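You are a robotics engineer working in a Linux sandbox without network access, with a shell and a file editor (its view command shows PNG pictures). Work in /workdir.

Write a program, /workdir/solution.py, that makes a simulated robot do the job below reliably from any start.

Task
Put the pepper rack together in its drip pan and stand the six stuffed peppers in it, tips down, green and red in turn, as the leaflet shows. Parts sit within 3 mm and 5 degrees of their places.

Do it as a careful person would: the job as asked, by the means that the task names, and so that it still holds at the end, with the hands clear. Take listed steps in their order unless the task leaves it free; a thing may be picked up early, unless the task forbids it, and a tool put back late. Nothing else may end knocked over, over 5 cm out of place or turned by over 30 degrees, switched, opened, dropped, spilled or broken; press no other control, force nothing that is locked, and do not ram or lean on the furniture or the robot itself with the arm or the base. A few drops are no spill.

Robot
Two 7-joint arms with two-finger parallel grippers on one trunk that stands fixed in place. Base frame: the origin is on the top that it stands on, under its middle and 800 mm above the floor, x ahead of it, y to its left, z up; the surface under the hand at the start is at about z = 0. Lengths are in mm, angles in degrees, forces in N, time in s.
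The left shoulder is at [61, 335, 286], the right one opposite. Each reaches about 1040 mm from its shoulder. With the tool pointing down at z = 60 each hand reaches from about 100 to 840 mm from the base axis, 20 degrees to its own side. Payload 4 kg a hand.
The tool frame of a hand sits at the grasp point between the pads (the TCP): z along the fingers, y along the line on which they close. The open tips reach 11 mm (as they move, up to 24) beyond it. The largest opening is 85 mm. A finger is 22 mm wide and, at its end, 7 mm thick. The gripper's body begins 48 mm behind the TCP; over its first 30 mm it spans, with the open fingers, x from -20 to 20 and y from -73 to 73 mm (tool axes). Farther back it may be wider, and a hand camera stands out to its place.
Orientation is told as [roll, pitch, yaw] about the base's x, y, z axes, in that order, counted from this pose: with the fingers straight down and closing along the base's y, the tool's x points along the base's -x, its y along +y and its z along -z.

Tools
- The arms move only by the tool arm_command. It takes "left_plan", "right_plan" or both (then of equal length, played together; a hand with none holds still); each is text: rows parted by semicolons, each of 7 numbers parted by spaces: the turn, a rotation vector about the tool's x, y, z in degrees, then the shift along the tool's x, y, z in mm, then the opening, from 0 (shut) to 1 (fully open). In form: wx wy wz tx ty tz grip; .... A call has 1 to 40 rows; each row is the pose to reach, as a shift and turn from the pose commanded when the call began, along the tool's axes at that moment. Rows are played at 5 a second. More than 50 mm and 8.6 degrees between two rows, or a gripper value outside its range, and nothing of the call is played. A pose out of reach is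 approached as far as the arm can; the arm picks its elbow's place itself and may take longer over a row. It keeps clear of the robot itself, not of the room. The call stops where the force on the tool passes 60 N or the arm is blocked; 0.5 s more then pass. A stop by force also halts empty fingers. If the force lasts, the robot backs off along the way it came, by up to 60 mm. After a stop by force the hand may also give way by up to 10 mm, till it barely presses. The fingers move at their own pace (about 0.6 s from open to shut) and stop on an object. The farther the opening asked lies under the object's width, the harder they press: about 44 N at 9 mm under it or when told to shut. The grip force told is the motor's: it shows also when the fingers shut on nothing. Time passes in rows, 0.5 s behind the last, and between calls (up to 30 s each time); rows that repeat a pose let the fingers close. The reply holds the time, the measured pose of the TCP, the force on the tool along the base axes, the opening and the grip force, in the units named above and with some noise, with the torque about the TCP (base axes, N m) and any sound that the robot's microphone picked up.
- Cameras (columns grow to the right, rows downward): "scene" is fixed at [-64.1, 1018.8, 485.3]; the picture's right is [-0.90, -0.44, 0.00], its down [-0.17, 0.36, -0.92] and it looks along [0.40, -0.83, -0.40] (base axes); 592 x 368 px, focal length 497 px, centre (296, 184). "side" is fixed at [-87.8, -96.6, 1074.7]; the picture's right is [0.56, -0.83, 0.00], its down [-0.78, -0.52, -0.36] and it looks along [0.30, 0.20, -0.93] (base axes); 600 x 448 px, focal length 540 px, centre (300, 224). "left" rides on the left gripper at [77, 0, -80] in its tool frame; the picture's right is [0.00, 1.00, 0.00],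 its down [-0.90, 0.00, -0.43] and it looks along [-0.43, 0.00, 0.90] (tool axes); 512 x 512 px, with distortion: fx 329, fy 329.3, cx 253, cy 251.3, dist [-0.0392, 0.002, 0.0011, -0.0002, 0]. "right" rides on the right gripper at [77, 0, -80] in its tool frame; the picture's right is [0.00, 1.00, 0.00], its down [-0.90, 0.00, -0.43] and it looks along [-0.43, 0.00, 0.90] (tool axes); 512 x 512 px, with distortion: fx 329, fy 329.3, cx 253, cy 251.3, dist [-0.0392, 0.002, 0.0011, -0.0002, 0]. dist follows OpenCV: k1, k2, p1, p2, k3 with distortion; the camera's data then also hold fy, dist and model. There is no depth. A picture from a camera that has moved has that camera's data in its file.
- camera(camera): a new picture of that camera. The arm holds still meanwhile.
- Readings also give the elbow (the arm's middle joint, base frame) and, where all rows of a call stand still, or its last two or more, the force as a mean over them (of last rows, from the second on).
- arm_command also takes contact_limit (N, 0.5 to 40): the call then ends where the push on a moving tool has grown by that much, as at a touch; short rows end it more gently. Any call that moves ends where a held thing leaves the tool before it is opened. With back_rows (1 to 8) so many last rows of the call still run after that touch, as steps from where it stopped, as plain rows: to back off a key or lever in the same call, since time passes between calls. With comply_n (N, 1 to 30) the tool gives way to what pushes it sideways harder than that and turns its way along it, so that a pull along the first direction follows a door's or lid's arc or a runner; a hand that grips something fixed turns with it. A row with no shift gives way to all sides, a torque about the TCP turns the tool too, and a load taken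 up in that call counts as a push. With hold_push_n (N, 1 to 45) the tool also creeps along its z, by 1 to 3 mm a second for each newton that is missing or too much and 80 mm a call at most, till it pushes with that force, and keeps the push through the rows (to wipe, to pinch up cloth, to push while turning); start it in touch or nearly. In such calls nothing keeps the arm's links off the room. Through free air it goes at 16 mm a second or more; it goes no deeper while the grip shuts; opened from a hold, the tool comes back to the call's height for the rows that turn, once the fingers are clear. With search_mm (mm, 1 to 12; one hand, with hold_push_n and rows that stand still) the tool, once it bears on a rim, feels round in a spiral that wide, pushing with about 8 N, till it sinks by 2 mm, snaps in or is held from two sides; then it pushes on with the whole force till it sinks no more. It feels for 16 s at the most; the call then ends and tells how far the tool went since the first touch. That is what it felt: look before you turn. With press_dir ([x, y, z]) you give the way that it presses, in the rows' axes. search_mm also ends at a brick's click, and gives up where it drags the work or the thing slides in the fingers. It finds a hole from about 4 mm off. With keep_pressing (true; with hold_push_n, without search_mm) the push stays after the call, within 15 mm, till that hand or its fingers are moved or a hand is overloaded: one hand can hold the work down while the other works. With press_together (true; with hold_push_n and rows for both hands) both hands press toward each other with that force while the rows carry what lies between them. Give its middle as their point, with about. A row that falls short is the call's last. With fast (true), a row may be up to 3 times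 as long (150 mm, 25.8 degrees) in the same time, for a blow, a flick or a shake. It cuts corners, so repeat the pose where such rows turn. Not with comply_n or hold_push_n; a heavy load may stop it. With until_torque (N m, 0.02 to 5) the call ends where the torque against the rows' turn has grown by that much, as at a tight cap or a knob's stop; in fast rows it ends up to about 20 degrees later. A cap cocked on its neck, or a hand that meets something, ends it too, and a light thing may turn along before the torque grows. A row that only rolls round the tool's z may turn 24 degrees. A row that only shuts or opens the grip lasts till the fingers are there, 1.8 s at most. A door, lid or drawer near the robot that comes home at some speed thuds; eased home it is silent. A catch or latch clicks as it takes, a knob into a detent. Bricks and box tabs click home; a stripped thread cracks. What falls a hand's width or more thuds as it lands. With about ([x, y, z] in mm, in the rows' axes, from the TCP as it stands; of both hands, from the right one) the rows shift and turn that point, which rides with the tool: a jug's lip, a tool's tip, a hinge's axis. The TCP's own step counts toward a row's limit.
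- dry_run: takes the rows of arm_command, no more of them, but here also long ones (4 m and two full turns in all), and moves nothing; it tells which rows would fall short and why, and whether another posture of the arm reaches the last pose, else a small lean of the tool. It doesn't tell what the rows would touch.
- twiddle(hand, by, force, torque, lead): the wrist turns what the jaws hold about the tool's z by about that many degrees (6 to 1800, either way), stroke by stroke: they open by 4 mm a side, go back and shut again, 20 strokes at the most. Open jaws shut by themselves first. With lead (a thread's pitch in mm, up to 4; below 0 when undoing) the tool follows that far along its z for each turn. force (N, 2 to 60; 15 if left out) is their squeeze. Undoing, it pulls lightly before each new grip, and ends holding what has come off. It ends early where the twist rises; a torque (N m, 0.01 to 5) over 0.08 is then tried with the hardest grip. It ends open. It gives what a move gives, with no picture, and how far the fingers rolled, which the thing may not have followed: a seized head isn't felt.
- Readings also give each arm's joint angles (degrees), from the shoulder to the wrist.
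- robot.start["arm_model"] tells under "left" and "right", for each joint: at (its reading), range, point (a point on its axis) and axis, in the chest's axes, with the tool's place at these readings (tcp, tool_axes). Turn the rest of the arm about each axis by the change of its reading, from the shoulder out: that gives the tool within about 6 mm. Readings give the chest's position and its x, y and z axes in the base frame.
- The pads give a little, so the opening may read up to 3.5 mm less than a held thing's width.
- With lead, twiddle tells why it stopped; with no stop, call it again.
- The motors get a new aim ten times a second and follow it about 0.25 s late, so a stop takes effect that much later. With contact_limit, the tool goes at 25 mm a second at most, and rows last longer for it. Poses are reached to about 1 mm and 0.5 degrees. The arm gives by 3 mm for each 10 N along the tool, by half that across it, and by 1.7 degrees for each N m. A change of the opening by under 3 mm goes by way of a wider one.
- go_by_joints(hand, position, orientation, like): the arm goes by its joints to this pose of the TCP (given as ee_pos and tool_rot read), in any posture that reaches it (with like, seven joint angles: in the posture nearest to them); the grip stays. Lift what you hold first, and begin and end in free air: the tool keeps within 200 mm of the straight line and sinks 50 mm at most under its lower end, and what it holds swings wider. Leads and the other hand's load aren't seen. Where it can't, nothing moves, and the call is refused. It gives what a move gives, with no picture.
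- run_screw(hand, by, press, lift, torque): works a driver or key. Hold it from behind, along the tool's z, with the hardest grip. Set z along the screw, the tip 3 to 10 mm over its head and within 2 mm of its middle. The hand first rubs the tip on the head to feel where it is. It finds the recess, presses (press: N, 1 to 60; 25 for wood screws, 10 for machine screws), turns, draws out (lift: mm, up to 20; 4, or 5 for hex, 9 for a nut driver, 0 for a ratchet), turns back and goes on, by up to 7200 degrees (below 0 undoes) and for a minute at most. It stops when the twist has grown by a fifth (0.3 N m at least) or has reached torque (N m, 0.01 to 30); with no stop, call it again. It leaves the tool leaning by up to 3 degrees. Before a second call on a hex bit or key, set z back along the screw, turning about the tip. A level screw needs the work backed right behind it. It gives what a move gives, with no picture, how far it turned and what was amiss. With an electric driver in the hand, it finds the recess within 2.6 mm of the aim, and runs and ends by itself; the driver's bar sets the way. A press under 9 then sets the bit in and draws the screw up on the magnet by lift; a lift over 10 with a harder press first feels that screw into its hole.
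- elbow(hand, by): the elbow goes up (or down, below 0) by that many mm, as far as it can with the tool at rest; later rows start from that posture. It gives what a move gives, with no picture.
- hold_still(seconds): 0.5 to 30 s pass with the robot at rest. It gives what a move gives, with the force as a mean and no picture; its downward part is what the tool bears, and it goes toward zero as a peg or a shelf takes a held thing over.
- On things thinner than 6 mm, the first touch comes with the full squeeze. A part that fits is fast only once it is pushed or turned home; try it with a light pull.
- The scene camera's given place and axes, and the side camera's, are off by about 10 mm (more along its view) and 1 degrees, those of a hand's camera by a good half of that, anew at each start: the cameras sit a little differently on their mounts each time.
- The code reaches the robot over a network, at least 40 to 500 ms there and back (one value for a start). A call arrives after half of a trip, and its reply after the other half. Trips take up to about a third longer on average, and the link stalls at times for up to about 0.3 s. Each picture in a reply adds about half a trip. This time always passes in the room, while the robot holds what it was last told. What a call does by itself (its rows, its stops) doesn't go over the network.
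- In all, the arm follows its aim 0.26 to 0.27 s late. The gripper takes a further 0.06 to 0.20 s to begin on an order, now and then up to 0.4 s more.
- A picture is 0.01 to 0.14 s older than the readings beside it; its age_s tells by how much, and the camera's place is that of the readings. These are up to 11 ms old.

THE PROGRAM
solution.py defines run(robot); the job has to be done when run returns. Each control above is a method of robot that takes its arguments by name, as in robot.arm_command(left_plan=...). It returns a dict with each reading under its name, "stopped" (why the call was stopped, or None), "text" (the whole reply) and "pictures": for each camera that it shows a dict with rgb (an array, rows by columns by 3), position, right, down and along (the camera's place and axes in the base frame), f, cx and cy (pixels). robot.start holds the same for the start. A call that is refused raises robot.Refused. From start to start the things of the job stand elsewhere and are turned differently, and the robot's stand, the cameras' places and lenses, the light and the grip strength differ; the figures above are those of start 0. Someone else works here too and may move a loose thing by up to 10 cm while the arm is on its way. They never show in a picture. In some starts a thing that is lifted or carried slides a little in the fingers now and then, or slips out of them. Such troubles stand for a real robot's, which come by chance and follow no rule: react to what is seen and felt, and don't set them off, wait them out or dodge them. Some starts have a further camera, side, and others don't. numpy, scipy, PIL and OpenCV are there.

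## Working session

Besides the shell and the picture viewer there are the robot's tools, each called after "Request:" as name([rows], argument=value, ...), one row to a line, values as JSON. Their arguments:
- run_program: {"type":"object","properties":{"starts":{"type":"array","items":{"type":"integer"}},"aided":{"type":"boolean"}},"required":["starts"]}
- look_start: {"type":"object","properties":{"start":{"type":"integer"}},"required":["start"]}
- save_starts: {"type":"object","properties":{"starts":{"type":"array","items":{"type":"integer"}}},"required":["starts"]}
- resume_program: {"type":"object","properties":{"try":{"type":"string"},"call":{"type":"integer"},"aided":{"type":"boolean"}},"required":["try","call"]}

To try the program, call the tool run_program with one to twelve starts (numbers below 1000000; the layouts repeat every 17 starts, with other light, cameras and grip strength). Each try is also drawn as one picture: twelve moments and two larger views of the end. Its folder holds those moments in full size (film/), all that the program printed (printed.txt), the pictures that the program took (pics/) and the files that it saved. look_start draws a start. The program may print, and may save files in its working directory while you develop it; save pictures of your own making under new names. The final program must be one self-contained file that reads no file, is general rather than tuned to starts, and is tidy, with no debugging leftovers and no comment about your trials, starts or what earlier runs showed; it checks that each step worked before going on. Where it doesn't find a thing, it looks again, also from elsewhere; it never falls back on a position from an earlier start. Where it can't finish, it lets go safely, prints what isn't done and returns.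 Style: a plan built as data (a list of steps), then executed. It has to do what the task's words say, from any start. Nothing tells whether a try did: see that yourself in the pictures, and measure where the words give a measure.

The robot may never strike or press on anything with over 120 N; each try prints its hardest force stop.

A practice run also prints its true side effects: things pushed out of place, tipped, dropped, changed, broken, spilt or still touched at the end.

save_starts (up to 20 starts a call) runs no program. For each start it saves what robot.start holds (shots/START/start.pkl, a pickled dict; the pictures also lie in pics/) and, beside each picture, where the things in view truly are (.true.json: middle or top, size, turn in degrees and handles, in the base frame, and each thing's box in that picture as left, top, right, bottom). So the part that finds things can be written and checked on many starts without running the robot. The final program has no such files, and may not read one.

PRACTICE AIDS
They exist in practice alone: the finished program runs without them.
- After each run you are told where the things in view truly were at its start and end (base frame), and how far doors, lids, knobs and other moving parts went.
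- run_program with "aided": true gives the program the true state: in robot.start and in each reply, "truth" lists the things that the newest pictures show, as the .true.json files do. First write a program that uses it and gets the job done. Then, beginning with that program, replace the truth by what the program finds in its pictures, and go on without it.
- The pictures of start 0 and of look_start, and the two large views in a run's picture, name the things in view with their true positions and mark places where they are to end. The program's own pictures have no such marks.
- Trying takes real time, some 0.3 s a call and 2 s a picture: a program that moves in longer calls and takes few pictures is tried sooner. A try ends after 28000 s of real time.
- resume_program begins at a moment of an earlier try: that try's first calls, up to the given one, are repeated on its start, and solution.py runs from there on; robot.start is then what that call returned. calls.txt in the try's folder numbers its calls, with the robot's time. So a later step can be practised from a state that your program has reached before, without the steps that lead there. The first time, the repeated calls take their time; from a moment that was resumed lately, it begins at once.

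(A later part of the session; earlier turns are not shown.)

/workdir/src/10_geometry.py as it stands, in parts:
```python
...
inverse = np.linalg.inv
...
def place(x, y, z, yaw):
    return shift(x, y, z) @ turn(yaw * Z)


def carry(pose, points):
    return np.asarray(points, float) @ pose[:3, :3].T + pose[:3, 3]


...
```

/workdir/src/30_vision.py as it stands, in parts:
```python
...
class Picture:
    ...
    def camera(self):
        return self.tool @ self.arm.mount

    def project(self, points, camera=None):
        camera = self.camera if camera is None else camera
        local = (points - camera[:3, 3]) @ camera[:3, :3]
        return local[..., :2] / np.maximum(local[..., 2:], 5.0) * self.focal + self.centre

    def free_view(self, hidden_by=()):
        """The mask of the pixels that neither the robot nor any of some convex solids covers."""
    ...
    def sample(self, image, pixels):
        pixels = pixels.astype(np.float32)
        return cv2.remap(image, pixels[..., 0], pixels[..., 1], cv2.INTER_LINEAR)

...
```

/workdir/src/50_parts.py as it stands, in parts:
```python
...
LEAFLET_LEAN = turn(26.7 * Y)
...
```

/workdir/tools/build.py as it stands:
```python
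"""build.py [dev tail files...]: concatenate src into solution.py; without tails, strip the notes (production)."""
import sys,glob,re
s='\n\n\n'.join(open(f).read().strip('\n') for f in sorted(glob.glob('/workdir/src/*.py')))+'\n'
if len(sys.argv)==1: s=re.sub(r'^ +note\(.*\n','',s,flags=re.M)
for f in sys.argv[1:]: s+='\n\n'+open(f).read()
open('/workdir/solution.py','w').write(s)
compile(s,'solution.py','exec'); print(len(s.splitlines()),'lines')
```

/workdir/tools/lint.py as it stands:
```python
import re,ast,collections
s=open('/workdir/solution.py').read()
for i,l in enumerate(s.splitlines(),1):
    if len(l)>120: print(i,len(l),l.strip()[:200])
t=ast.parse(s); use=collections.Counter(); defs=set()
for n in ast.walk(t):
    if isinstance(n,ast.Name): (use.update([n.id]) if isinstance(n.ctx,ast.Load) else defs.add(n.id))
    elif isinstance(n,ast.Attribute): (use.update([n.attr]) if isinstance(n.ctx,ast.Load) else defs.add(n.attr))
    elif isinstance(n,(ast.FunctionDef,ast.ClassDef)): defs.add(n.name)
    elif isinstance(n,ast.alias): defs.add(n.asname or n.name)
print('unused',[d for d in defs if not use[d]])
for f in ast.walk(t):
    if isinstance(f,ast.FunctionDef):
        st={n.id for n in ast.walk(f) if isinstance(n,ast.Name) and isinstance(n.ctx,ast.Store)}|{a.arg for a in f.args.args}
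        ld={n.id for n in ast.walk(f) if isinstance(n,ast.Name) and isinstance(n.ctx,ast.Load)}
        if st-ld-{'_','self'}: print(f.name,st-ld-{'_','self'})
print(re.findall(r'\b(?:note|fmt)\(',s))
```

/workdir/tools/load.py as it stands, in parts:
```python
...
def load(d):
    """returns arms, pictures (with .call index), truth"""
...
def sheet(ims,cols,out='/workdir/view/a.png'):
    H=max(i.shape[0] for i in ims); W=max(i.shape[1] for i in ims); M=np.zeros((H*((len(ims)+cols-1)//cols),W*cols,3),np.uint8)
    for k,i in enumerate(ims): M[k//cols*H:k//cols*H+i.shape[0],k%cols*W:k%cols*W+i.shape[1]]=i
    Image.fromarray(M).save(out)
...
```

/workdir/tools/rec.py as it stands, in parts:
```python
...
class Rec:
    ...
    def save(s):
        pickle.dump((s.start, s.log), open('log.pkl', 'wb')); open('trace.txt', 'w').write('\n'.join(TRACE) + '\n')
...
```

Request:
run_program(starts=[78,79,80,81,82,83,84,85,86,87,88,89], aided=true)

```text
start 78: the program ran to its end; ended at 571 s after 252 calls; force stops 0; side effects: none; picture: runs/030_start78/film.png
truly, at the start (base frame, mm): drip pan middle [483.0, -93.0, 10.0], turned 59.0 degrees; rack leg middle [340.0, 295.0, 44.0], turned -90.0 degrees; rack leg middle [340.0, 195.0, 44.0], turned -90.0 degrees; holed rack plate middle [306.0, 56.0, 6.0], turned -7.0 degrees; green stuffed pepper middle [399.0, -329.0, 24.0], turned -88.0 degrees; red stuffed pepper middle [402.0, -404.0, 24.0], turned -88.0 degrees; green stuffed pepper middle [517.0, -399.0, 24.0], turned -88.0 degrees; red stuffed pepper middle [406.0, -479.0, 24.0], turned -88.0 degrees; green stuffed pepper middle [521.0, -474.0, 24.0], turned -88.0 degrees; red stuffed pepper middle [514.0, -324.0, 24.0], turned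 -88.0 degrees; pepper board middle [464.0, -404.0, 6.0], turned -88.0 degrees; rack board middle [400.0, 245.0, 13.0], turned -90.0 degrees; leaflet middle [642.0, 290.0, 133.0], turned -90.0 degrees
truly, at the end (base frame, mm): drip pan middle [483.0, -93.0, 10.0], turned 59.0 degrees; rack leg middle [548.0, 15.0, 40.0], turned -121.0 degrees; rack leg middle [419.0, -201.0, 40.0], turned -121.0 degrees; holed rack plate middle [482.0, -93.0, 56.0], turned 59.0 degrees; green stuffed pepper middle [510.0, -47.0, 66.0], turned -91.0 degrees; red stuffed pepper middle [491.0, -79.0, 66.0], turned -109.0 degrees; green stuffed pepper middle [436.0, -171.0, 66.0], turned 92.0 degrees; red stuffed pepper middle [529.0, -16.0, 66.0], turned -107.0 degrees; green stuffed pepper middle [474.0, -108.0, 66.0], turned -89.0 degrees; red stuffed pepper middle [454.0, -141.0, 66.0], turned -108.0 degrees; pepper board middle [464.0, -403.0, 6.0], turned -88.0 degrees; rack board middle [400.0, 245.0, 13.0], turned -90.0 degrees; leaflet middle [642.0, 290.0, 133.0], turned -90.0 degrees

start 79: the program ran to its end; ended at 540 s after 250 calls; force stops 0; side effects: none; picture: runs/030_start79/film.png
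truly, at the start (base frame, mm): drip pan middle [385.0, 100.0, 10.0], turned -29.0 degrees; rack leg middle [354.0, 503.0, 44.0], turned -89.0 degrees; rack leg middle [356.0, 403.0, 44.0], turned -89.0 degrees; holed rack plate middle [465.0, 455.0, 22.0], turned -89.0 degrees; green stuffed pepper middle [312.0, -154.0, 24.0], turned -80.0 degrees; red stuffed pepper middle [325.0, -228.0, 24.0], turned -80.0 degrees; green stuffed pepper middle [438.0, -208.0, 24.0], turned -80.0 degrees; red stuffed pepper middle [338.0, -301.0, 24.0], turned -80.0 degrees; green stuffed pepper middle [451.0, -281.0, 24.0], turned -80.0 degrees; red stuffed pepper middle [425.0, -134.0, 24.0], turned -80.0 degrees; pepper board middle [386.0, -220.0, 6.0], turned -80.0 degrees
truly, at the end (base frame, mm): drip pan middle [385.0, 100.0, 10.0], turned -29.0 degrees; rack leg middle [274.0, 160.0, 40.0], turned 151.0 degrees; rack leg middle [495.0, 39.0, 40.0], turned 151.0 degrees; holed rack plate middle [385.0, 99.0, 56.0], turned 151.0 degrees; green stuffed pepper middle [337.0, 125.0, 66.0], turned -174.0 degrees; red stuffed pepper middle [369.0, 108.0, 66.0], turned -13.0 degrees; green stuffed pepper middle [464.0, 56.0, 66.0], turned -176.0 degrees; red stuffed pepper middle [306.0, 142.0, 66.0], turned 166.0 degrees; green stuffed pepper middle [400.0, 91.0, 66.0], turned 160.0 degrees; red stuffed pepper middle [432.0, 73.0, 66.0], turned 144.0 degrees; rack board middle [415.0, 453.0, 13.0], turned -89.0 degrees; pepper board middle [386.0, -219.0, 6.0], turned -80.0 degrees; leaflet middle [642.0, 490.0, 133.0], turned -90.0 degrees

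start 80: the program ran to its end; ended at 697 s after 266 calls; force stops 0; side effects: none; picture: runs/030_start80/film.png
truly, at the start (base frame, mm): drip pan middle [450.0, 100.0, 10.0], turned 11.0 degrees; rack leg middle [303.0, 519.0, 44.0], turned -102.0 degrees; rack leg middle [282.0, 421.0, 44.0], turned -102.0 degrees; holed rack plate middle [368.0, 229.0, 6.0], turned -6.0 degrees; green stuffed pepper middle [292.0, -155.0, 24.0], turned -92.0 degrees; red stuffed pepper middle [289.0, -230.0, 24.0], turned -92.0 degrees; green stuffed pepper middle [404.0, -234.0, 24.0], turned -92.0 degrees; red stuffed pepper middle [286.0, -305.0, 24.0], turned -92.0 degrees; green stuffed pepper middle [401.0, -309.0, 24.0], turned -92.0 degrees; red stuffed pepper middle [407.0, -159.0, 24.0], turned -92.0 degrees; pepper board middle [351.0, -235.0, 6.0], turned -92.0 degrees; leaflet middle [628.0, 463.0, 133.0], turned -90.0 degrees; rack board middle [351.0, 457.0, 13.0], turned -102.0 degrees
truly, at the end (base frame, mm): drip pan middle [450.0, 100.0, 10.0], turned 11.0 degrees; rack leg middle [326.0, 76.0, 40.0], turned -169.0 degrees; rack leg middle [573.0, 125.0, 40.0], turned -169.0 degrees; holed rack plate middle [450.0, 101.0, 56.0], turned 11.0 degrees; green stuffed pepper middle [502.0, 111.0, 66.0], turned 43.0 degrees; red stuffed pepper middle [467.0, 105.0, 66.0], turned 43.0 degrees; green stuffed pepper middle [362.0, 84.0, 66.0], turned 44.0 degrees; red stuffed pepper middle [537.0, 119.0, 66.0], turned 2.0 degrees; green stuffed pepper middle [432.0, 97.0, 66.0], turned 43.0 degrees; red stuffed pepper middle [397.0, 90.0, 66.0], turned 45.0 degrees; rack board middle [351.0, 457.0, 13.0], turned -102.0 degrees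; pepper board middle [351.0, -235.0, 6.0], turned -92.0 degrees; leaflet middle [628.0, 463.0, 133.0], turned -90.0 degrees
lay the plate over the tabs: the plate is no longer where it was

start 81: the program ran to its end; ended at 583 s after 250 calls; force stops 0; side effects: none; picture: runs/030_start81/film.png
truly, at the start (base frame, mm): drip pan middle [502.0, 106.0, 10.0], turned 41.0 degrees; rack leg middle [341.0, 514.0, 44.0], turned -98.0 degrees; rack leg middle [328.0, 415.0, 44.0], turned -98.0 degrees; holed rack plate middle [309.0, 470.0, 14.0], turned 171.0 degrees; green stuffed pepper middle [369.0, -150.0, 24.0], turned -99.0 degrees; red stuffed pepper middle [356.0, -224.0, 24.0], turned -99.0 degrees; green stuffed pepper middle [470.0, -243.0, 24.0], turned -99.0 degrees; red stuffed pepper middle [344.0, -298.0, 24.0], turned -99.0 degrees; green stuffed pepper middle [458.0, -317.0, 24.0], turned -99.0 degrees; red stuffed pepper middle [482.0, -169.0, 24.0], turned -99.0 degrees; pepper board middle [417.0, -237.0, 6.0], turned -99.0 degrees
truly, at the end (base frame, mm): drip pan middle [502.0, 106.0, 10.0], turned 41.0 degrees; rack leg middle [408.0, 23.0, 40.0], turned -138.0 degrees; rack leg middle [596.0, 189.0, 40.0], turned -139.0 degrees; holed rack plate middle [502.0, 106.0, 56.0], turned 42.0 degrees; green stuffed pepper middle [541.0, 142.0, 66.0], turned -147.0 degrees; red stuffed pepper middle [515.0, 118.0, 66.0], turned -126.0 degrees; green stuffed pepper middle [489.0, 94.0, 66.0], turned -146.0 degrees; red stuffed pepper middle [570.0, 166.0, 66.0], turned -145.0 degrees; green stuffed pepper middle [435.0, 46.0, 66.0], turned 76.0 degrees; red stuffed pepper middle [461.0, 70.0, 66.0], turned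 -145.0 degrees; rack board middle [394.0, 456.0, 13.0], turned -98.0 degrees; pepper board middle [417.0, -237.0, 6.0], turned -99.0 degrees; leaflet middle [642.0, 490.0, 133.0], turned -90.0 degrees

start 82: the program ran to its end; ended at 534 s after 243 calls; force stops 0; side effects: none; picture: runs/030_start82/film.png
truly, at the start (base frame, mm): drip pan middle [233.0, 29.0, 10.0], turned -90.0 degrees; rack leg middle [227.0, 402.0, 44.0], turned -85.0 degrees; rack leg middle [236.0, 302.0, 44.0], turned -85.0 degrees; holed rack plate middle [366.0, 180.0, 15.0], turned 98.0 degrees; green stuffed pepper middle [217.0, -257.0, 24.0], turned -87.0 degrees; red stuffed pepper middle [221.0, -332.0, 24.0], turned -87.0 degrees; green stuffed pepper middle [336.0, -326.0, 24.0], turned -87.0 degrees; red stuffed pepper middle [225.0, -407.0, 24.0], turned -87.0 degrees; green stuffed pepper middle [339.0, -401.0, 24.0], turned -87.0 degrees; red stuffed pepper middle [332.0, -251.0, 24.0], turned -87.0 degrees; pepper board middle [283.0, -332.0, 6.0], turned -87.0 degrees; leaflet middle [534.0, 388.0, 133.0], turned -88.0 degrees
truly, at the end (base frame, mm): drip pan middle [233.0, 29.0, 10.0], turned -90.0 degrees; rack leg middle [233.0, 154.0, 40.0], turned -90.0 degrees; rack leg middle [233.0, -97.0, 40.0], turned -90.0 degrees; holed rack plate middle [233.0, 28.0, 56.0], turned 90.0 degrees; green stuffed pepper middle [234.0, 83.0, 66.0], turned 120.0 degrees; red stuffed pepper middle [233.0, 118.0, 66.0], turned 103.0 degrees; green stuffed pepper middle [233.0, 11.0, 66.0], turned 123.0 degrees; red stuffed pepper middle [233.0, 47.0, 66.0], turned 123.0 degrees; green stuffed pepper middle [234.0, -61.0, 66.0], turned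 102.0 degrees; red stuffed pepper middle [234.0, -25.0, 66.0], turned 123.0 degrees; leaflet middle [534.0, 388.0, 133.0], turned -88.0 degrees; rack board middle [291.0, 357.0, 13.0], turned -85.0 degrees; pepper board middle [283.0, -332.0, 6.0], turned -87.0 degrees

start 83: the program ran to its end; ended at 542 s after 243 calls; force stops 0; side effects: none; picture: runs/030_start83/film.png
truly, at the start (base frame, mm): drip pan middle [328.0, -40.0, 10.0], turned 94.0 degrees; rack leg middle [290.0, 347.0, 44.0], turned -90.0 degrees; rack leg middle [291.0, 247.0, 44.0], turned -90.0 degrees; holed rack plate middle [400.0, 298.0, 22.0], turned -90.0 degrees; green stuffed pepper middle [237.0, -299.0, 24.0], turned -89.0 degrees; red stuffed pepper middle [238.0, -374.0, 24.0], turned -89.0 degrees; green stuffed pepper middle [353.0, -372.0, 24.0], turned -89.0 degrees; red stuffed pepper middle [239.0, -449.0, 24.0], turned -89.0 degrees; green stuffed pepper middle [354.0, -447.0, 24.0], turned -89.0 degrees; red stuffed pepper middle [352.0, -297.0, 24.0], turned -89.0 degrees; pepper board middle [300.0, -376.0, 6.0], turned -89.0 degrees; leaflet middle [591.0, 297.0, 133.0], turned -93.0 degrees
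truly, at the end (base frame, mm): drip pan middle [328.0, -40.0, 10.0], turned 94.0 degrees; rack leg middle [319.0, 86.0, 40.0], turned -86.0 degrees; rack leg middle [337.0, -165.0, 40.0], turned -86.0 degrees; holed rack plate middle [328.0, -40.0, 56.0], turned 94.0 degrees; green stuffed pepper middle [324.0, 14.0, 66.0], turned -94.0 degrees; red stuffed pepper middle [326.0, -21.0, 66.0], turned -73.0 degrees; green stuffed pepper middle [330.0, -58.0, 66.0], turned -93.0 degrees; red stuffed pepper middle [321.0, 50.0, 66.0], turned -93.0 degrees; green stuffed pepper middle [335.0, -131.0, 66.0], turned 127.0 degrees; red stuffed pepper middle [333.0, -93.0, 66.0], turned -93.0 degrees; pepper board middle [300.0, -376.0, 6.0], turned -89.0 degrees; rack board middle [350.0, 297.0, 13.0], turned -90.0 degrees; leaflet middle [591.0, 297.0, 133.0], turned -93.0 degrees

start 84: the program ran to its end; ended at 518 s after 247 calls; force stops 0; side effects: none; picture: runs/030_start84/film.png
truly, at the start (base frame, mm): drip pan middle [414.0, 76.0, 10.0], turned 169.0 degrees; rack leg middle [322.0, 498.0, 44.0], turned -99.0 degrees; rack leg middle [307.0, 399.0, 44.0], turned -99.0 degrees; holed rack plate middle [423.0, 431.0, 22.0], turned -99.0 degrees; green stuffed pepper middle [279.0, -167.0, 24.0], turned -78.0 degrees; red stuffed pepper middle [294.0, -240.0, 24.0], turned -78.0 degrees; green stuffed pepper middle [407.0, -217.0, 24.0], turned -78.0 degrees; red stuffed pepper middle [310.0, -314.0, 24.0], turned -78.0 degrees; green stuffed pepper middle [422.0, -290.0, 24.0], turned -78.0 degrees; red stuffed pepper middle [391.0, -143.0, 24.0], turned -78.0 degrees; pepper board middle [356.0, -231.0, 6.0], turned -78.0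 degrees; leaflet middle [626.0, 465.0, 133.0], turned -90.0 degrees; rack board middle [374.0, 439.0, 13.0], turned -99.0 degrees
truly, at the end (base frame, mm): drip pan middle [414.0, 76.0, 10.0], turned 169.0 degrees; rack leg middle [538.0, 52.0, 40.0], turned 169.0 degrees; rack leg middle [290.0, 101.0, 40.0], turned 169.0 degrees; holed rack plate middle [414.0, 77.0, 56.0], turned 169.0 degrees; green stuffed pepper middle [360.0, 87.0, 66.0], turned 161.0 degrees; red stuffed pepper middle [325.0, 94.0, 66.0], turned 179.0 degrees; green stuffed pepper middle [502.0, 59.0, 66.0], turned 179.0 degrees; red stuffed pepper middle [396.0, 81.0, 66.0], turned -178.0 degrees; green stuffed pepper middle [431.0, 74.0, 66.0], turned 161.0 degrees; red stuffed pepper middle [466.0, 66.0, 66.0], turned -179.0 degrees; rack board middle [374.0, 439.0, 13.0], turned -99.0 degrees; pepper board middle [355.0, -230.0, 6.0], turned -78.0 degrees; leaflet middle [626.0, 465.0, 133.0], turned -90.0 degrees

start 85: the program ran to its end; ended at 545 s after 263 calls; force stops 0; side effects: none; picture: runs/030_start85/film.png
truly, at the start (base frame, mm): drip pan middle [294.0, 104.0, 10.0], turned -157.0 degrees; rack leg middle [193.0, 507.0, 44.0], turned -78.0 degrees; rack leg middle [213.0, 409.0, 44.0], turned -78.0 degrees; holed rack plate middle [311.0, 481.0, 22.0], turned -78.0 degrees; green stuffed pepper middle [270.0, -148.0, 24.0], turned -101.0 degrees; red stuffed pepper middle [256.0, -222.0, 24.0], turned -101.0 degrees; green stuffed pepper middle [369.0, -244.0, 24.0], turned -101.0 degrees; red stuffed pepper middle [242.0, -296.0, 24.0], turned -101.0 degrees; green stuffed pepper middle [355.0, -317.0, 24.0], turned -101.0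 degrees; red stuffed pepper middle [383.0, -170.0, 24.0], turned -101.0 degrees; pepper board middle [316.0, -237.0, 6.0], turned -101.0 degrees; leaflet middle [519.0, 463.0, 133.0], turned -90.0 degrees; rack board middle [262.0, 471.0, 13.0], turned -78.0 degrees
truly, at the end (base frame, mm): drip pan middle [294.0, 104.0, 10.0], turned -157.0 degrees; rack leg middle [410.0, 153.0, 40.0], turned -157.0 degrees; rack leg middle [177.0, 56.0, 40.0], turned -157.0 degrees; holed rack plate middle [293.0, 105.0, 56.0], turned -157.0 degrees; green stuffed pepper middle [276.0, 98.0, 66.0], turned 54.0 degrees; red stuffed pepper middle [375.0, 140.0, 66.0], turned -165.0 degrees; green stuffed pepper middle [209.0, 71.0, 66.0], turned 54.0 degrees; red stuffed pepper middle [310.0, 112.0, 66.0], turned 37.0 degrees; green stuffed pepper middle [342.0, 126.0, 66.0], turned 57.0 degrees; red stuffed pepper middle [244.0, 85.0, 66.0], turned 37.0 degrees; leaflet middle [519.0, 463.0, 133.0], turned -90.0 degrees; rack board middle [262.0, 471.0, 13.0], turned -78.0 degrees; pepper board middle [316.0, -237.0, 6.0], turned -101.0 degrees
lay the plate over the tabs: the plate slipped out of the left hand

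start 86: the program ran to its end; ended at 570 s after 252 calls; force stops 0; side effects: none; picture: runs/030_start86/film.png
truly, at the start (base frame, mm): drip pan middle [354.0, 120.0, 10.0], turned 135.0 degrees; rack leg middle [334.0, 531.0, 44.0], turned -92.0 degrees; rack leg middle [331.0, 431.0, 44.0], turned -92.0 degrees; holed rack plate middle [442.0, 477.0, 22.0], turned -92.0 degrees; green stuffed pepper middle [365.0, -150.0, 24.0], turned -94.0 degrees; red stuffed pepper middle [360.0, -225.0, 24.0], turned -94.0 degrees; green stuffed pepper middle [474.0, -234.0, 24.0], turned -94.0 degrees; red stuffed pepper middle [354.0, -300.0, 24.0], turned -94.0 degrees; green stuffed pepper middle [468.0, -309.0, 24.0], turned -94.0 degrees; red stuffed pepper middle [480.0, -159.0, 24.0], turned -94.0 degrees; pepper board middle [421.0, -233.0, 6.0], turned -94.0 degrees; leaflet middle [632.0, 483.0, 133.0], turned -87.0 degrees; rack board middle [392.0, 479.0, 13.0], turned -92.0 degrees
truly, at the end (base frame, mm): drip pan middle [354.0, 120.0, 10.0], turned 135.0 degrees; rack leg middle [443.0, 32.0, 40.0], turned 135.0 degrees; rack leg middle [265.0, 210.0, 40.0], turned -45.0 degrees; holed rack plate middle [354.0, 121.0, 56.0], turned -45.0 degrees; green stuffed pepper middle [315.0, 159.0, 66.0], turned 167.0 degrees; red stuffed pepper middle [340.0, 134.0, 66.0], turned -32.0 degrees; green stuffed pepper middle [366.0, 108.0, 66.0], turned 146.0 degrees; red stuffed pepper middle [290.0, 185.0, 66.0], turned -33.0 degrees; green stuffed pepper middle [416.0, 57.0, 66.0], turned 168.0 degrees; red stuffed pepper middle [392.0, 82.0, 66.0], turned 128.0 degrees; rack board middle [392.0, 479.0, 13.0], turned -92.0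 degrees; pepper board middle [421.0, -232.0, 6.0], turned -94.0 degrees; leaflet middle [632.0, 483.0, 133.0], turned -87.0 degrees

start 87: the program ran to its end; ended at 573 s after 247 calls; force stops 0; side effects: none; picture: runs/030_start87/film.png
truly, at the start (base frame, mm): drip pan middle [450.0, 89.0, 10.0], turned -176.0 degrees; rack leg middle [256.0, 475.0, 44.0], turned -86.0 degrees; rack leg middle [262.0, 376.0, 44.0], turned -86.0 degrees; holed rack plate middle [369.0, 432.0, 22.0], turned -86.0 degrees; green stuffed pepper middle [279.0, -185.0, 24.0], turned -113.0 degrees; red stuffed pepper middle [250.0, -254.0, 24.0], turned -113.0 degrees; green stuffed pepper middle [356.0, -299.0, 24.0], turned -113.0 degrees; red stuffed pepper middle [221.0, -323.0, 24.0], turned -113.0 degrees; green stuffed pepper middle [326.0, -368.0, 24.0], turned -113.0 degrees; red stuffed pepper middle [385.0, -230.0, 24.0], turned -113.0 degrees; pepper board middle [306.0, -282.0, 6.0], turned -113.0 degrees; leaflet middle [577.0, 416.0, 133.0], turned -90.0 degrees
truly, at the end (base frame, mm): drip pan middle [450.0, 89.0, 10.0], turned -176.0 degrees; rack leg middle [325.0, 81.0, 40.0], turned -176.0 degrees; rack leg middle [576.0, 97.0, 40.0], turned -176.0 degrees; holed rack plate middle [450.0, 89.0, 56.0], turned -176.0 degrees; green stuffed pepper middle [503.0, 92.0, 66.0], turned -164.0 degrees; red stuffed pepper middle [468.0, 90.0, 66.0], turned -164.0 degrees; green stuffed pepper middle [360.0, 84.0, 66.0], turned 175.0 degrees; red stuffed pepper middle [539.0, 96.0, 66.0], turned -145.0 degrees; green stuffed pepper middle [431.0, 88.0, 66.0], turned -166.0 degrees; red stuffed pepper middle [395.0, 86.0,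 66.0], turned -165.0 degrees; rack board middle [319.0, 429.0, 13.0], turned -86.0 degrees; leaflet middle [577.0, 416.0, 133.0], turned -90.0 degrees; pepper board middle [306.0, -281.0, 6.0], turned -113.0 degrees

start 88: the program ran to its end; ended at 486 s after 250 calls; force stops 0; side effects: none; picture: runs/030_start88/film.png
truly, at the start (base frame, mm): drip pan middle [289.0, 66.0, 10.0], turned -10.0 degrees; rack leg middle [236.0, 396.0, 44.0], turned -84.0 degrees; rack leg middle [247.0, 296.0, 44.0], turned -84.0 degrees; holed rack plate middle [350.0, 358.0, 22.0], turned -84.0 degrees; green stuffed pepper middle [259.0, -188.0, 24.0], turned -103.0 degrees; red stuffed pepper middle [242.0, -262.0, 24.0], turned -103.0 degrees; green stuffed pepper middle [355.0, -287.0, 24.0], turned -103.0 degrees; red stuffed pepper middle [226.0, -335.0, 24.0], turned -103.0 degrees; green stuffed pepper middle [338.0, -360.0, 24.0], turned -103.0 degrees; red stuffed pepper middle [371.0, -213.0, 24.0], turned -103.0 degrees; pepper board middle [302.0, -278.0, 6.0], turned -103.0 degrees; leaflet middle [551.0, 406.0, 133.0], turned -88.0 degrees; rack board middle [301.0, 352.0, 13.0], turned -84.0 degrees
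truly, at the end (base frame, mm): drip pan middle [289.0, 66.0, 10.0], turned -10.0 degrees; rack leg middle [165.0, 88.0, 40.0], turned 170.0 degrees; rack leg middle [413.0, 46.0, 40.0], turned -10.0 degrees; holed rack plate middle [289.0, 67.0, 56.0], turned -9.0 degrees; green stuffed pepper middle [236.0, 75.0, 66.0], turned 23.0 degrees; red stuffed pepper middle [271.0, 69.0, 66.0], turned -177.0 degrees; green stuffed pepper middle [377.0, 51.0, 66.0], turned 161.0 degrees; red stuffed pepper middle [200.0, 82.0, 66.0], turned 166.0 degrees; green stuffed pepper middle [306.0, 63.0, 66.0], turned -155.0 degrees; red stuffed pepper middle [342.0, 58.0, 66.0], turned 6.0 degrees; leaflet middle [551.0, 406.0, 133.0], turned -88.0 degrees; rack board middle [301.0, 352.0, 13.0], turned -84.0 degrees; pepper board middle [302.0, -277.0, 6.0], turned -103.0 degrees

start 89: the program ran to its end; ended at 577 s after 246 calls; force stops 0; side effects: none; picture: runs/030_start89/film.png
truly, at the start (base frame, mm): drip pan middle [431.0, 6.0, 10.0], turned 131.0 degrees; rack leg middle [293.0, 406.0, 44.0], turned -95.0 degrees; rack leg middle [284.0, 306.0, 44.0], turned -95.0 degrees; holed rack plate middle [320.0, 485.0, 10.0], turned 176.0 degrees; green stuffed pepper middle [334.0, -248.0, 24.0], turned -84.0 degrees; red stuffed pepper middle [341.0, -323.0, 24.0], turned -84.0 degrees; green stuffed pepper middle [456.0, -311.0, 24.0], turned -84.0 degrees; red stuffed pepper middle [349.0, -397.0, 24.0], turned -84.0 degrees; green stuffed pepper middle [463.0, -386.0, 24.0], turned -84.0 degrees; red stuffed pepper middle [448.0, -237.0, 24.0], turned -84.0 degrees; pepper board middle [403.0, -320.0, 6.0], turned -84.0 degrees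; leaflet middle [592.0, 390.0, 133.0], turned -90.0 degrees
truly, at the end (base frame, mm): drip pan middle [431.0, 6.0, 10.0], turned 131.0 degrees; rack leg middle [348.0, 101.0, 40.0], turned 131.0 degrees; rack leg middle [514.0, -89.0, 40.0], turned -49.0 degrees; holed rack plate middle [432.0, 6.0, 56.0], turned 131.0 degrees; green stuffed pepper middle [396.0, 48.0, 66.0], turned 163.0 degrees; red stuffed pepper middle [419.0, 20.0, 66.0], turned -37.0 degrees; green stuffed pepper middle [491.0, -61.0, 66.0], turned 162.0 degrees; red stuffed pepper middle [372.0, 74.0, 66.0], turned 166.0 degrees; green stuffed pepper middle [444.0, -6.0, 66.0], turned 165.0 degrees; red stuffed pepper middle [467.0, -33.0, 66.0], turned 146.0 degrees; rack board middle [348.0, 350.0, 13.0], turned -95.0 degrees; pepper board middle [403.0, -319.0, 6.0], turned -84.0 degrees; leaflet middle [592.0, 390.0, 133.0], turned -90.0 degrees
```

```bash
cd /workdir; cat > tools/final.py <<'E'
import sys,glob,pickle,numpy as np,re
np.set_printoptions(precision=1,suppress=True,linewidth=200)
for d in sorted(glob.glob(f'/workdir/runs/{sys.argv[1]}_*')):
    st,log=pickle.load(open(d+'/log.pkl','rb'))
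    tr=[r['truth'] for n,k,r in log if n=='camera' and 'truth' in r][-1]
    if len(sys.argv)>2: print(tr[:3]); break
    pan=next(t for t in tr if t['name']=='drip pan'); 
    legs=[np.array(t['centre']) for t in tr if t['name']=='rack leg']
    key=next(k for k in pan if 'turn' in k or 'yaw' in k)
    a=np.radians(pan[key]); R=np.array([[np.cos(a),np.sin(a),0],[-np.sin(a),np.cos(a),0],[0,0,1]]); out=[]; tilt=[]
    for t in tr:
        p=R@(np.array(t['centre'])-np.r_[pan['centre'][:2],0])
        if 'stuffed' in t['name']: e=p-[min((-90,-54,-18,18,54,90),key=lambda x:abs(x-p[0])),0,66]
        elif t['name']=='rack leg': e=p-[126*np.sign(p[0]),0,40]
        elif 'plate' in t['name']: e=p-[0,0,56]
        else: continue
        out.append((t['name'].split()[-1][:3],np.linalg.norm(e))); tilt+=[v for k,v in t.items() if 'tilt' in k]
    F=max(np.linalg.norm(r[h+'_ft_force']) for n,k,r in log if n!='camera' and not isinstance(r,str) for h in('left','right'))
    print(d[-8:],' '.join('%s %.1f'%(n,max(e for m,e in out if m==n)) for n in dict(out)),len(out),'tilt',max(tilt,default=None),'F %.0f'%F)
E
python3 tools/final.py 030 x | cut -c1-700; python3 tools/final.py 030; python3 - <<'E'
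import glob,re,collections,numpy as np
S=collections.defaultdict(list)
for f in sorted(glob.glob('/workdir/runs/030_*/trace.txt')):
    for l in open(f):
        m=re.match(r'(confirm|load|locate|measure) (\w+) .* (\d\.\d+)/(\d+) #(-?\d+)',l)
        if m and not (m[1]=='measure' and float(m[3])<0.5): S[m[1],m[2]].append((float(m[3]),int(m[4]),f[-12:-10],m[5]))
for k,v in S.items(): print(k,len(v),' '.join('%.2f/%d@%s#%s'%x for x in sorted(v)[:4]))
E
grep -c "worked in" runs/030_*/trace.txt | tr '\n' ' ' | sed 's/runs.030_start//g; s/.trace.txt//g'
```

```text
[{'name': 'drip pan', 'centre': [483.0, -93.0, 10.0], 'size': [300.0, 120.0, 19.0], 'yaw': 59.0, 'tilt': 0, 'foot_top_z': [0.0, 19.0]}, {'name': 'rack leg', 'centre': [548.0, 15.0, 40.0], 'size': [4.0, 46.0, 72.0], 'yaw': -121.0, 'tilt': 0, 'foot_top_z': [4.0, 76.0]}, {'name': 'rack leg', 'centre': [419.0, -201.0, 40.0], 'size': [4.0, 46.0, 72.0], 'yaw': -121.0, 'tilt': 0, 'foot_top_z': [4.0, 76.0]}]
_start78 leg 0.9 pla 1.0 pep 2.1 9 tilt 0 F 5
_start79 leg 1.3 pla 1.0 pep 1.7 9 tilt 0 F 4
_start80 leg 1.2 pla 1.0 pep 2.3 9 tilt 0 F 3
_start81 leg 1.1 pla 0.0 pep 1.8 9 tilt 0 F 3
_start82 leg 1.0 pla 1.0 pep 1.0 9 tilt 0 F 3
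_start83 leg 0.7 pla 0.0 pep 1.5 9 tilt 0 F 3
_start84 leg 1.0 pla 1.0 pep 1.6 9 tilt 0 F 5
_start85 leg 1.6 pla 1.4 pep 3.1 9 tilt 0 F 3
_start86 leg 1.1 pla 1.0 pep 1.8 9 tilt 0 F 3
_start87 leg 1.1 pla 0.0 pep 1.4 9 tilt 0 F 6
_start88 leg 1.9 pla 1.0 pep 1.4 9 tilt 0 F 4
_start89 leg 0.3 pla 1.0 pep 2.0 9 tilt 0 F 3
('confirm', 'leg') 24 0.77/43@81#60 0.80/41@87#60 0.83/46@79#76 0.84/45@89#60
('load', 'leg') 24 0.89/88@87#85 0.91/76@80#69 0.91/85@87#69 0.92/83@84#69
('confirm', 'pan') 146 0.92/229@84#70 0.93/233@85#86 0.97/181@89#223 0.97/184@89#181
('measure', 'leg') 40 0.93/29@78#90 0.94/32@78#73 0.94/32@78#89 0.97/29@81#90
('confirm', 'plate') 14 0.30/203@80#139 0.98/197@86#139 0.99/146@88#91 0.99/155@85#91
('load', 'plate') 24 0.86/274@88#92 0.88/371@80#214 0.92/333@87#92 0.93/260@85#162
('measure', 'plate') 156 0.91/114@83#156 0.94/98@88#144 0.94/103@89#210 0.95/96@79#186
('confirm', 'pepper') 72 0.90/82@83#165 0.90/83@87#153 0.91/57@82#165 0.91/74@82#129
('load', 'pepper') 144 0.83/89@81#202 0.83/90@79#208 0.83/94@89#190 0.84/64@87#154
('measure', 'pepper') 252 1.00/23@81#195 1.00/23@81#207 1.00/23@81#219 1.00/23@81#231
('locate', 'plate') 8 0.75/708@89#93 0.79/712@80#161 0.88/689@79#93 0.89/611@85#113
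('locate', 'pepper') 1 0.88/121@81#153
78:1 79:0 80:0 81:0 82:0 83:0 84:0 85:0 86:0 87:2 88:0 89:0 
```

```bash
cd /workdir; cat > tools/final2.py <<'E'
"""errors in a frame fitted to the pan's middle and both legs (less rounding), and towards the plate"""
import sys,glob,pickle,numpy as np
def errors(tr):
    g=lambda s:[t for t in tr if s in t['name']]
    pan,plate,legs=g('drip')[0],g('holed')[0],[np.array(t['centre']) for t in g('rack leg')]
    u=(legs[1]-legs[0])[:2]; u/=np.linalg.norm(u); R=np.array([[*u,0],[-u[1],u[0],0],[0,0,1]])
    o=np.r_[((legs[0]+legs[1])[:2]+pan['centre'][:2])/3,0]; P=R@(plate['centre']-o)-[0,0,56]
    pep=sorted((tuple(R@(t['centre']-o)),t['name'][0]) for t in g('stuffed'))
    E=np.array([p for p,_ in pep])-[[x,0,66] for x in(-90,-54,-18,18,54,90)]
    L=[np.linalg.norm(R@(l-o)-[x,0,40]) for l,x in zip(legs,(-126,126))]
    return 'legs %.1f plate %.1f peppers %.1f (to plate %.1f) %s'%(max(L),np.linalg.norm(P),np.linalg.norm(E,axis=1).max(),np.linalg.norm(E-P,axis=1).max(),''.join(c for _,c in pep))
if __name__=='__main__':
  for d in sorted(glob.glob(f'/workdir/runs/{sys.argv[1]}_*')):
    st,log=pickle.load(open(d+'/log.pkl','rb'))
    print(d[-8:],errors([r['truth'] for n,k,r in log if n=='camera' and 'truth' in r][-1]))
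E
python3 tools/final2.py 030; grep "centred" runs/030_start85/trace.txt; grep "measure p" runs/030_start85/trace.txt | tail -7; python3 tools/build.py; python3 tools/lint.py; tail -56 solution.py
```

```text
_start78 legs 0.3 plate 1.3 peppers 2.3 (to plate 1.7) rgrgrg
_start79 legs 0.2 plate 0.7 peppers 0.9 (to plate 1.0) rgrgrg
_start80 legs 0.3 plate 0.7 peppers 1.5 (to plate 1.4) grgrgr
_start81 legs 0.6 plate 0.0 peppers 1.5 (to plate 1.5) grgrgr
_start82 legs 0.7 plate 0.7 peppers 1.1 (to plate 1.4) rgrgrg
_start83 legs 0.3 plate 0.3 peppers 1.7 (to plate 1.4) rgrgrg
_start84 legs 0.5 plate 0.7 peppers 1.3 (to plate 1.1) grgrgr
_start85 legs 0.4 plate 0.9 peppers 2.1 (to plate 1.2) rgrgrg
_start86 legs 0.4 plate 0.3 peppers 1.6 (to plate 1.7) grgrgr
_start87 legs 0.4 plate 0.3 peppers 1.7 (to plate 1.5) grgrgr
_start88 legs 0.4 plate 0.3 peppers 1.0 (to plate 1.2) rgrgrg
_start89 legs 0.2 plate 1.0 peppers 1.9 (to plate 1.7) rgrgrg
plate centred (-0.5,0.2,0.2|0.1 s0.1)
pepper centred (-0.5,0.6,0.9|20.0 s0.2)
pepper centred (0.2,0.7,1.1|20.1 s0.2)
pepper centred (-0.5,0.2,0.8|20.1 s0.1)
pepper centred (0.7,0.2,0.7|-0.0 s0.2)
pepper centred (0.4,0.2,0.7|0.1 s0.2)
pepper centred (-0.0,-0.2,0.8|159.9 s0.2)
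measure plate (-0.3,0.6,0.1|0.0 s0.2) 1.00/215 #240
measure pepper (-0.6,0.9,-0.2|0.0 s0.0) 1.00/24 #241
measure pepper (0.4,0.8,-0.4|0.0 s0.0) 1.00/24 #242
measure pepper (-0.8,0.6,-0.4|0.0 s0.0) 1.00/25 #243
measure pepper (-0.2,0.5,-0.3|0.0 s0.0) 1.00/25 #244
measure pepper (-0.8,0.4,-0.6|0.0 s0.0) 1.00/25 #245
measure pepper (-0.9,1.0,-0.2|0.0 s0.0) 1.00/26 #246
1949 lines
unused ['run', '__init__', '_', '__post_init__']
[]
            self.set_aside(arm)
        for arm in self.arms:
            self.park(arm)


# ---------------------------------------------------------------------------------------------
# The plan
# ---------------------------------------------------------------------------------------------

ATTEMPTS = 9


@dataclass(eq=False)
class Step:
    name: str
    action: object
    seat: Seat = None


PLAN = [Step("find the pan and the parts", Job.survey),
        Step("set the cameras true", Job.calibrate),
        *[Step(f"stand leg {number} in its socket", Job.fill, seat) for number, seat in enumerate(LEG_SEATS, 1)],
        Step("lay the plate over the tabs", Job.fill, PLATE_SEAT),
        *[Step(f"stand a {colour} pepper in hole {number}", Job.fill, seat) for colour in COLOURS
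          for number, seat in enumerate(PEPPER_SEATS, 1) if seat.colour == colour],
        Step("take the hands clear", Job.withdraw)]


def run(robot):
    job = Job(robot)
    finished, failures, upset = set(), dict.fromkeys(PLAN, 0), False

    def open_steps():
        return [step for step in PLAN if (step.seat not in job.table.placed if step.seat else step not in finished)]

    while open_steps() and max(failures.values()) < ATTEMPTS:
        step = open_steps()[0]
        try:
            if upset:
                job.recover()
                if step.action not in (Job.survey, Job.calibrate):
                    job.inspect()
            else:
                step.action(job, *([step.seat] if step.seat else []))
                finished.add(step)
            upset = False
        except Trouble as trouble:
            print(f"{step.name}: {trouble}")
            failures[step] += 1
            upset = True
    if open_steps():
        with suppress(Trouble):
            job.withdraw()
            finished.add(PLAN[-1])
    for step in open_steps():
        print(f"not done: {step.name}")
```

```bash
cd /workdir; cat > /tmp/a.py <<'E'
exec(open('tools/load.py').read())
ims=[]
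for d in sorted(glob.glob('runs/030_*')):
    A,P,T=load(d[5:]); t=[t for t in T if t['name']=='leaflet'][-1]
    pose=place(*t['centre'],t['yaw']+90)@LEAFLET_LEAN
    u,v=np.meshgrid(np.linspace(210,-210,420),np.linspace(148,-148,297)); pts=carry(pose,np.dstack([0*u,u,v]))
    best=None
    for p in P:
        px=np.clip(p.project(pts),-9,999); m=p.sample(p.free_view(),px); eye=carry(inverse(pose),p.camera[:3,3])
        s=m.mean()**3*(-eye[0])/np.linalg.norm(eye)**2
        if best is None or s>best[0]: best=(s,p,px)
    ims.append(np.clip(best[1].sample(best[1].rgb,best[2]),0,255).astype(np.uint8))
sheet(ims,4)
E
python3 /tmp/a.py
```

```text
(no output)
```

View /workdir/view/a.png

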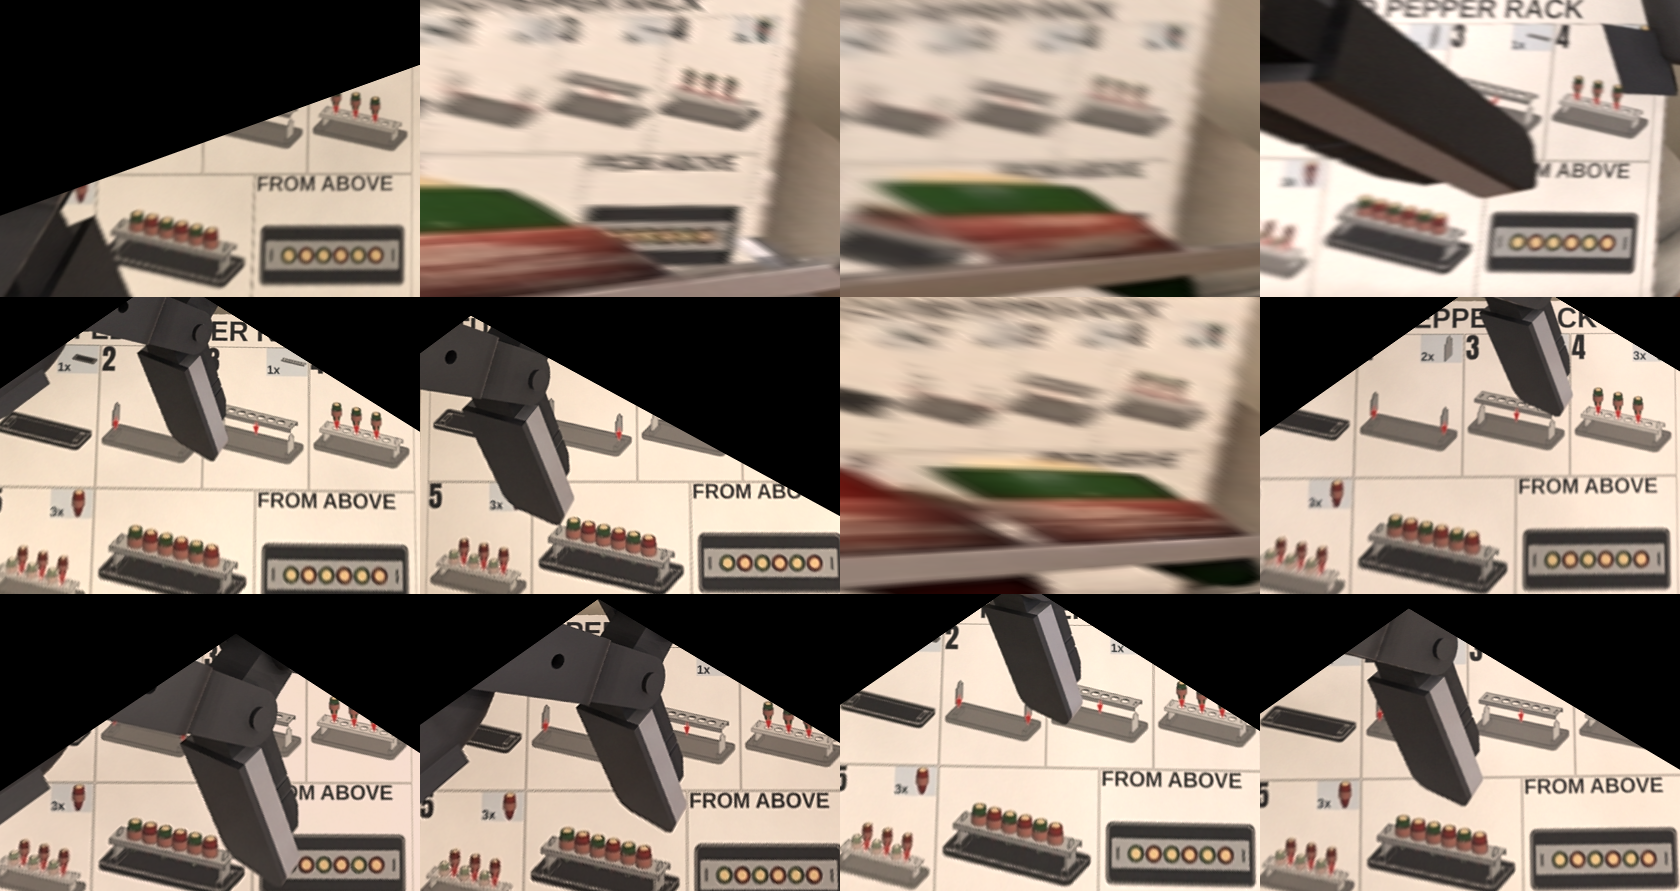

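```bash
cd /workdir; ls runs/030_start79/film; python3 -c "
from PIL import Image
im=Image.open('runs/030_start79/film.png'); print(im.size); w,h=im.size
im.crop((0,int(h*0.55),w,h)).save('view/a.png')"
```

```text
00_0s.png
01_35s.png
02_65s.png
03_97s.png
04_125s.png
05_162s.png
06_204s.png
07_243s.png
08_303s.png
09_377s.png
10_445s.png
11_540s.png
(1280, 1000)
```

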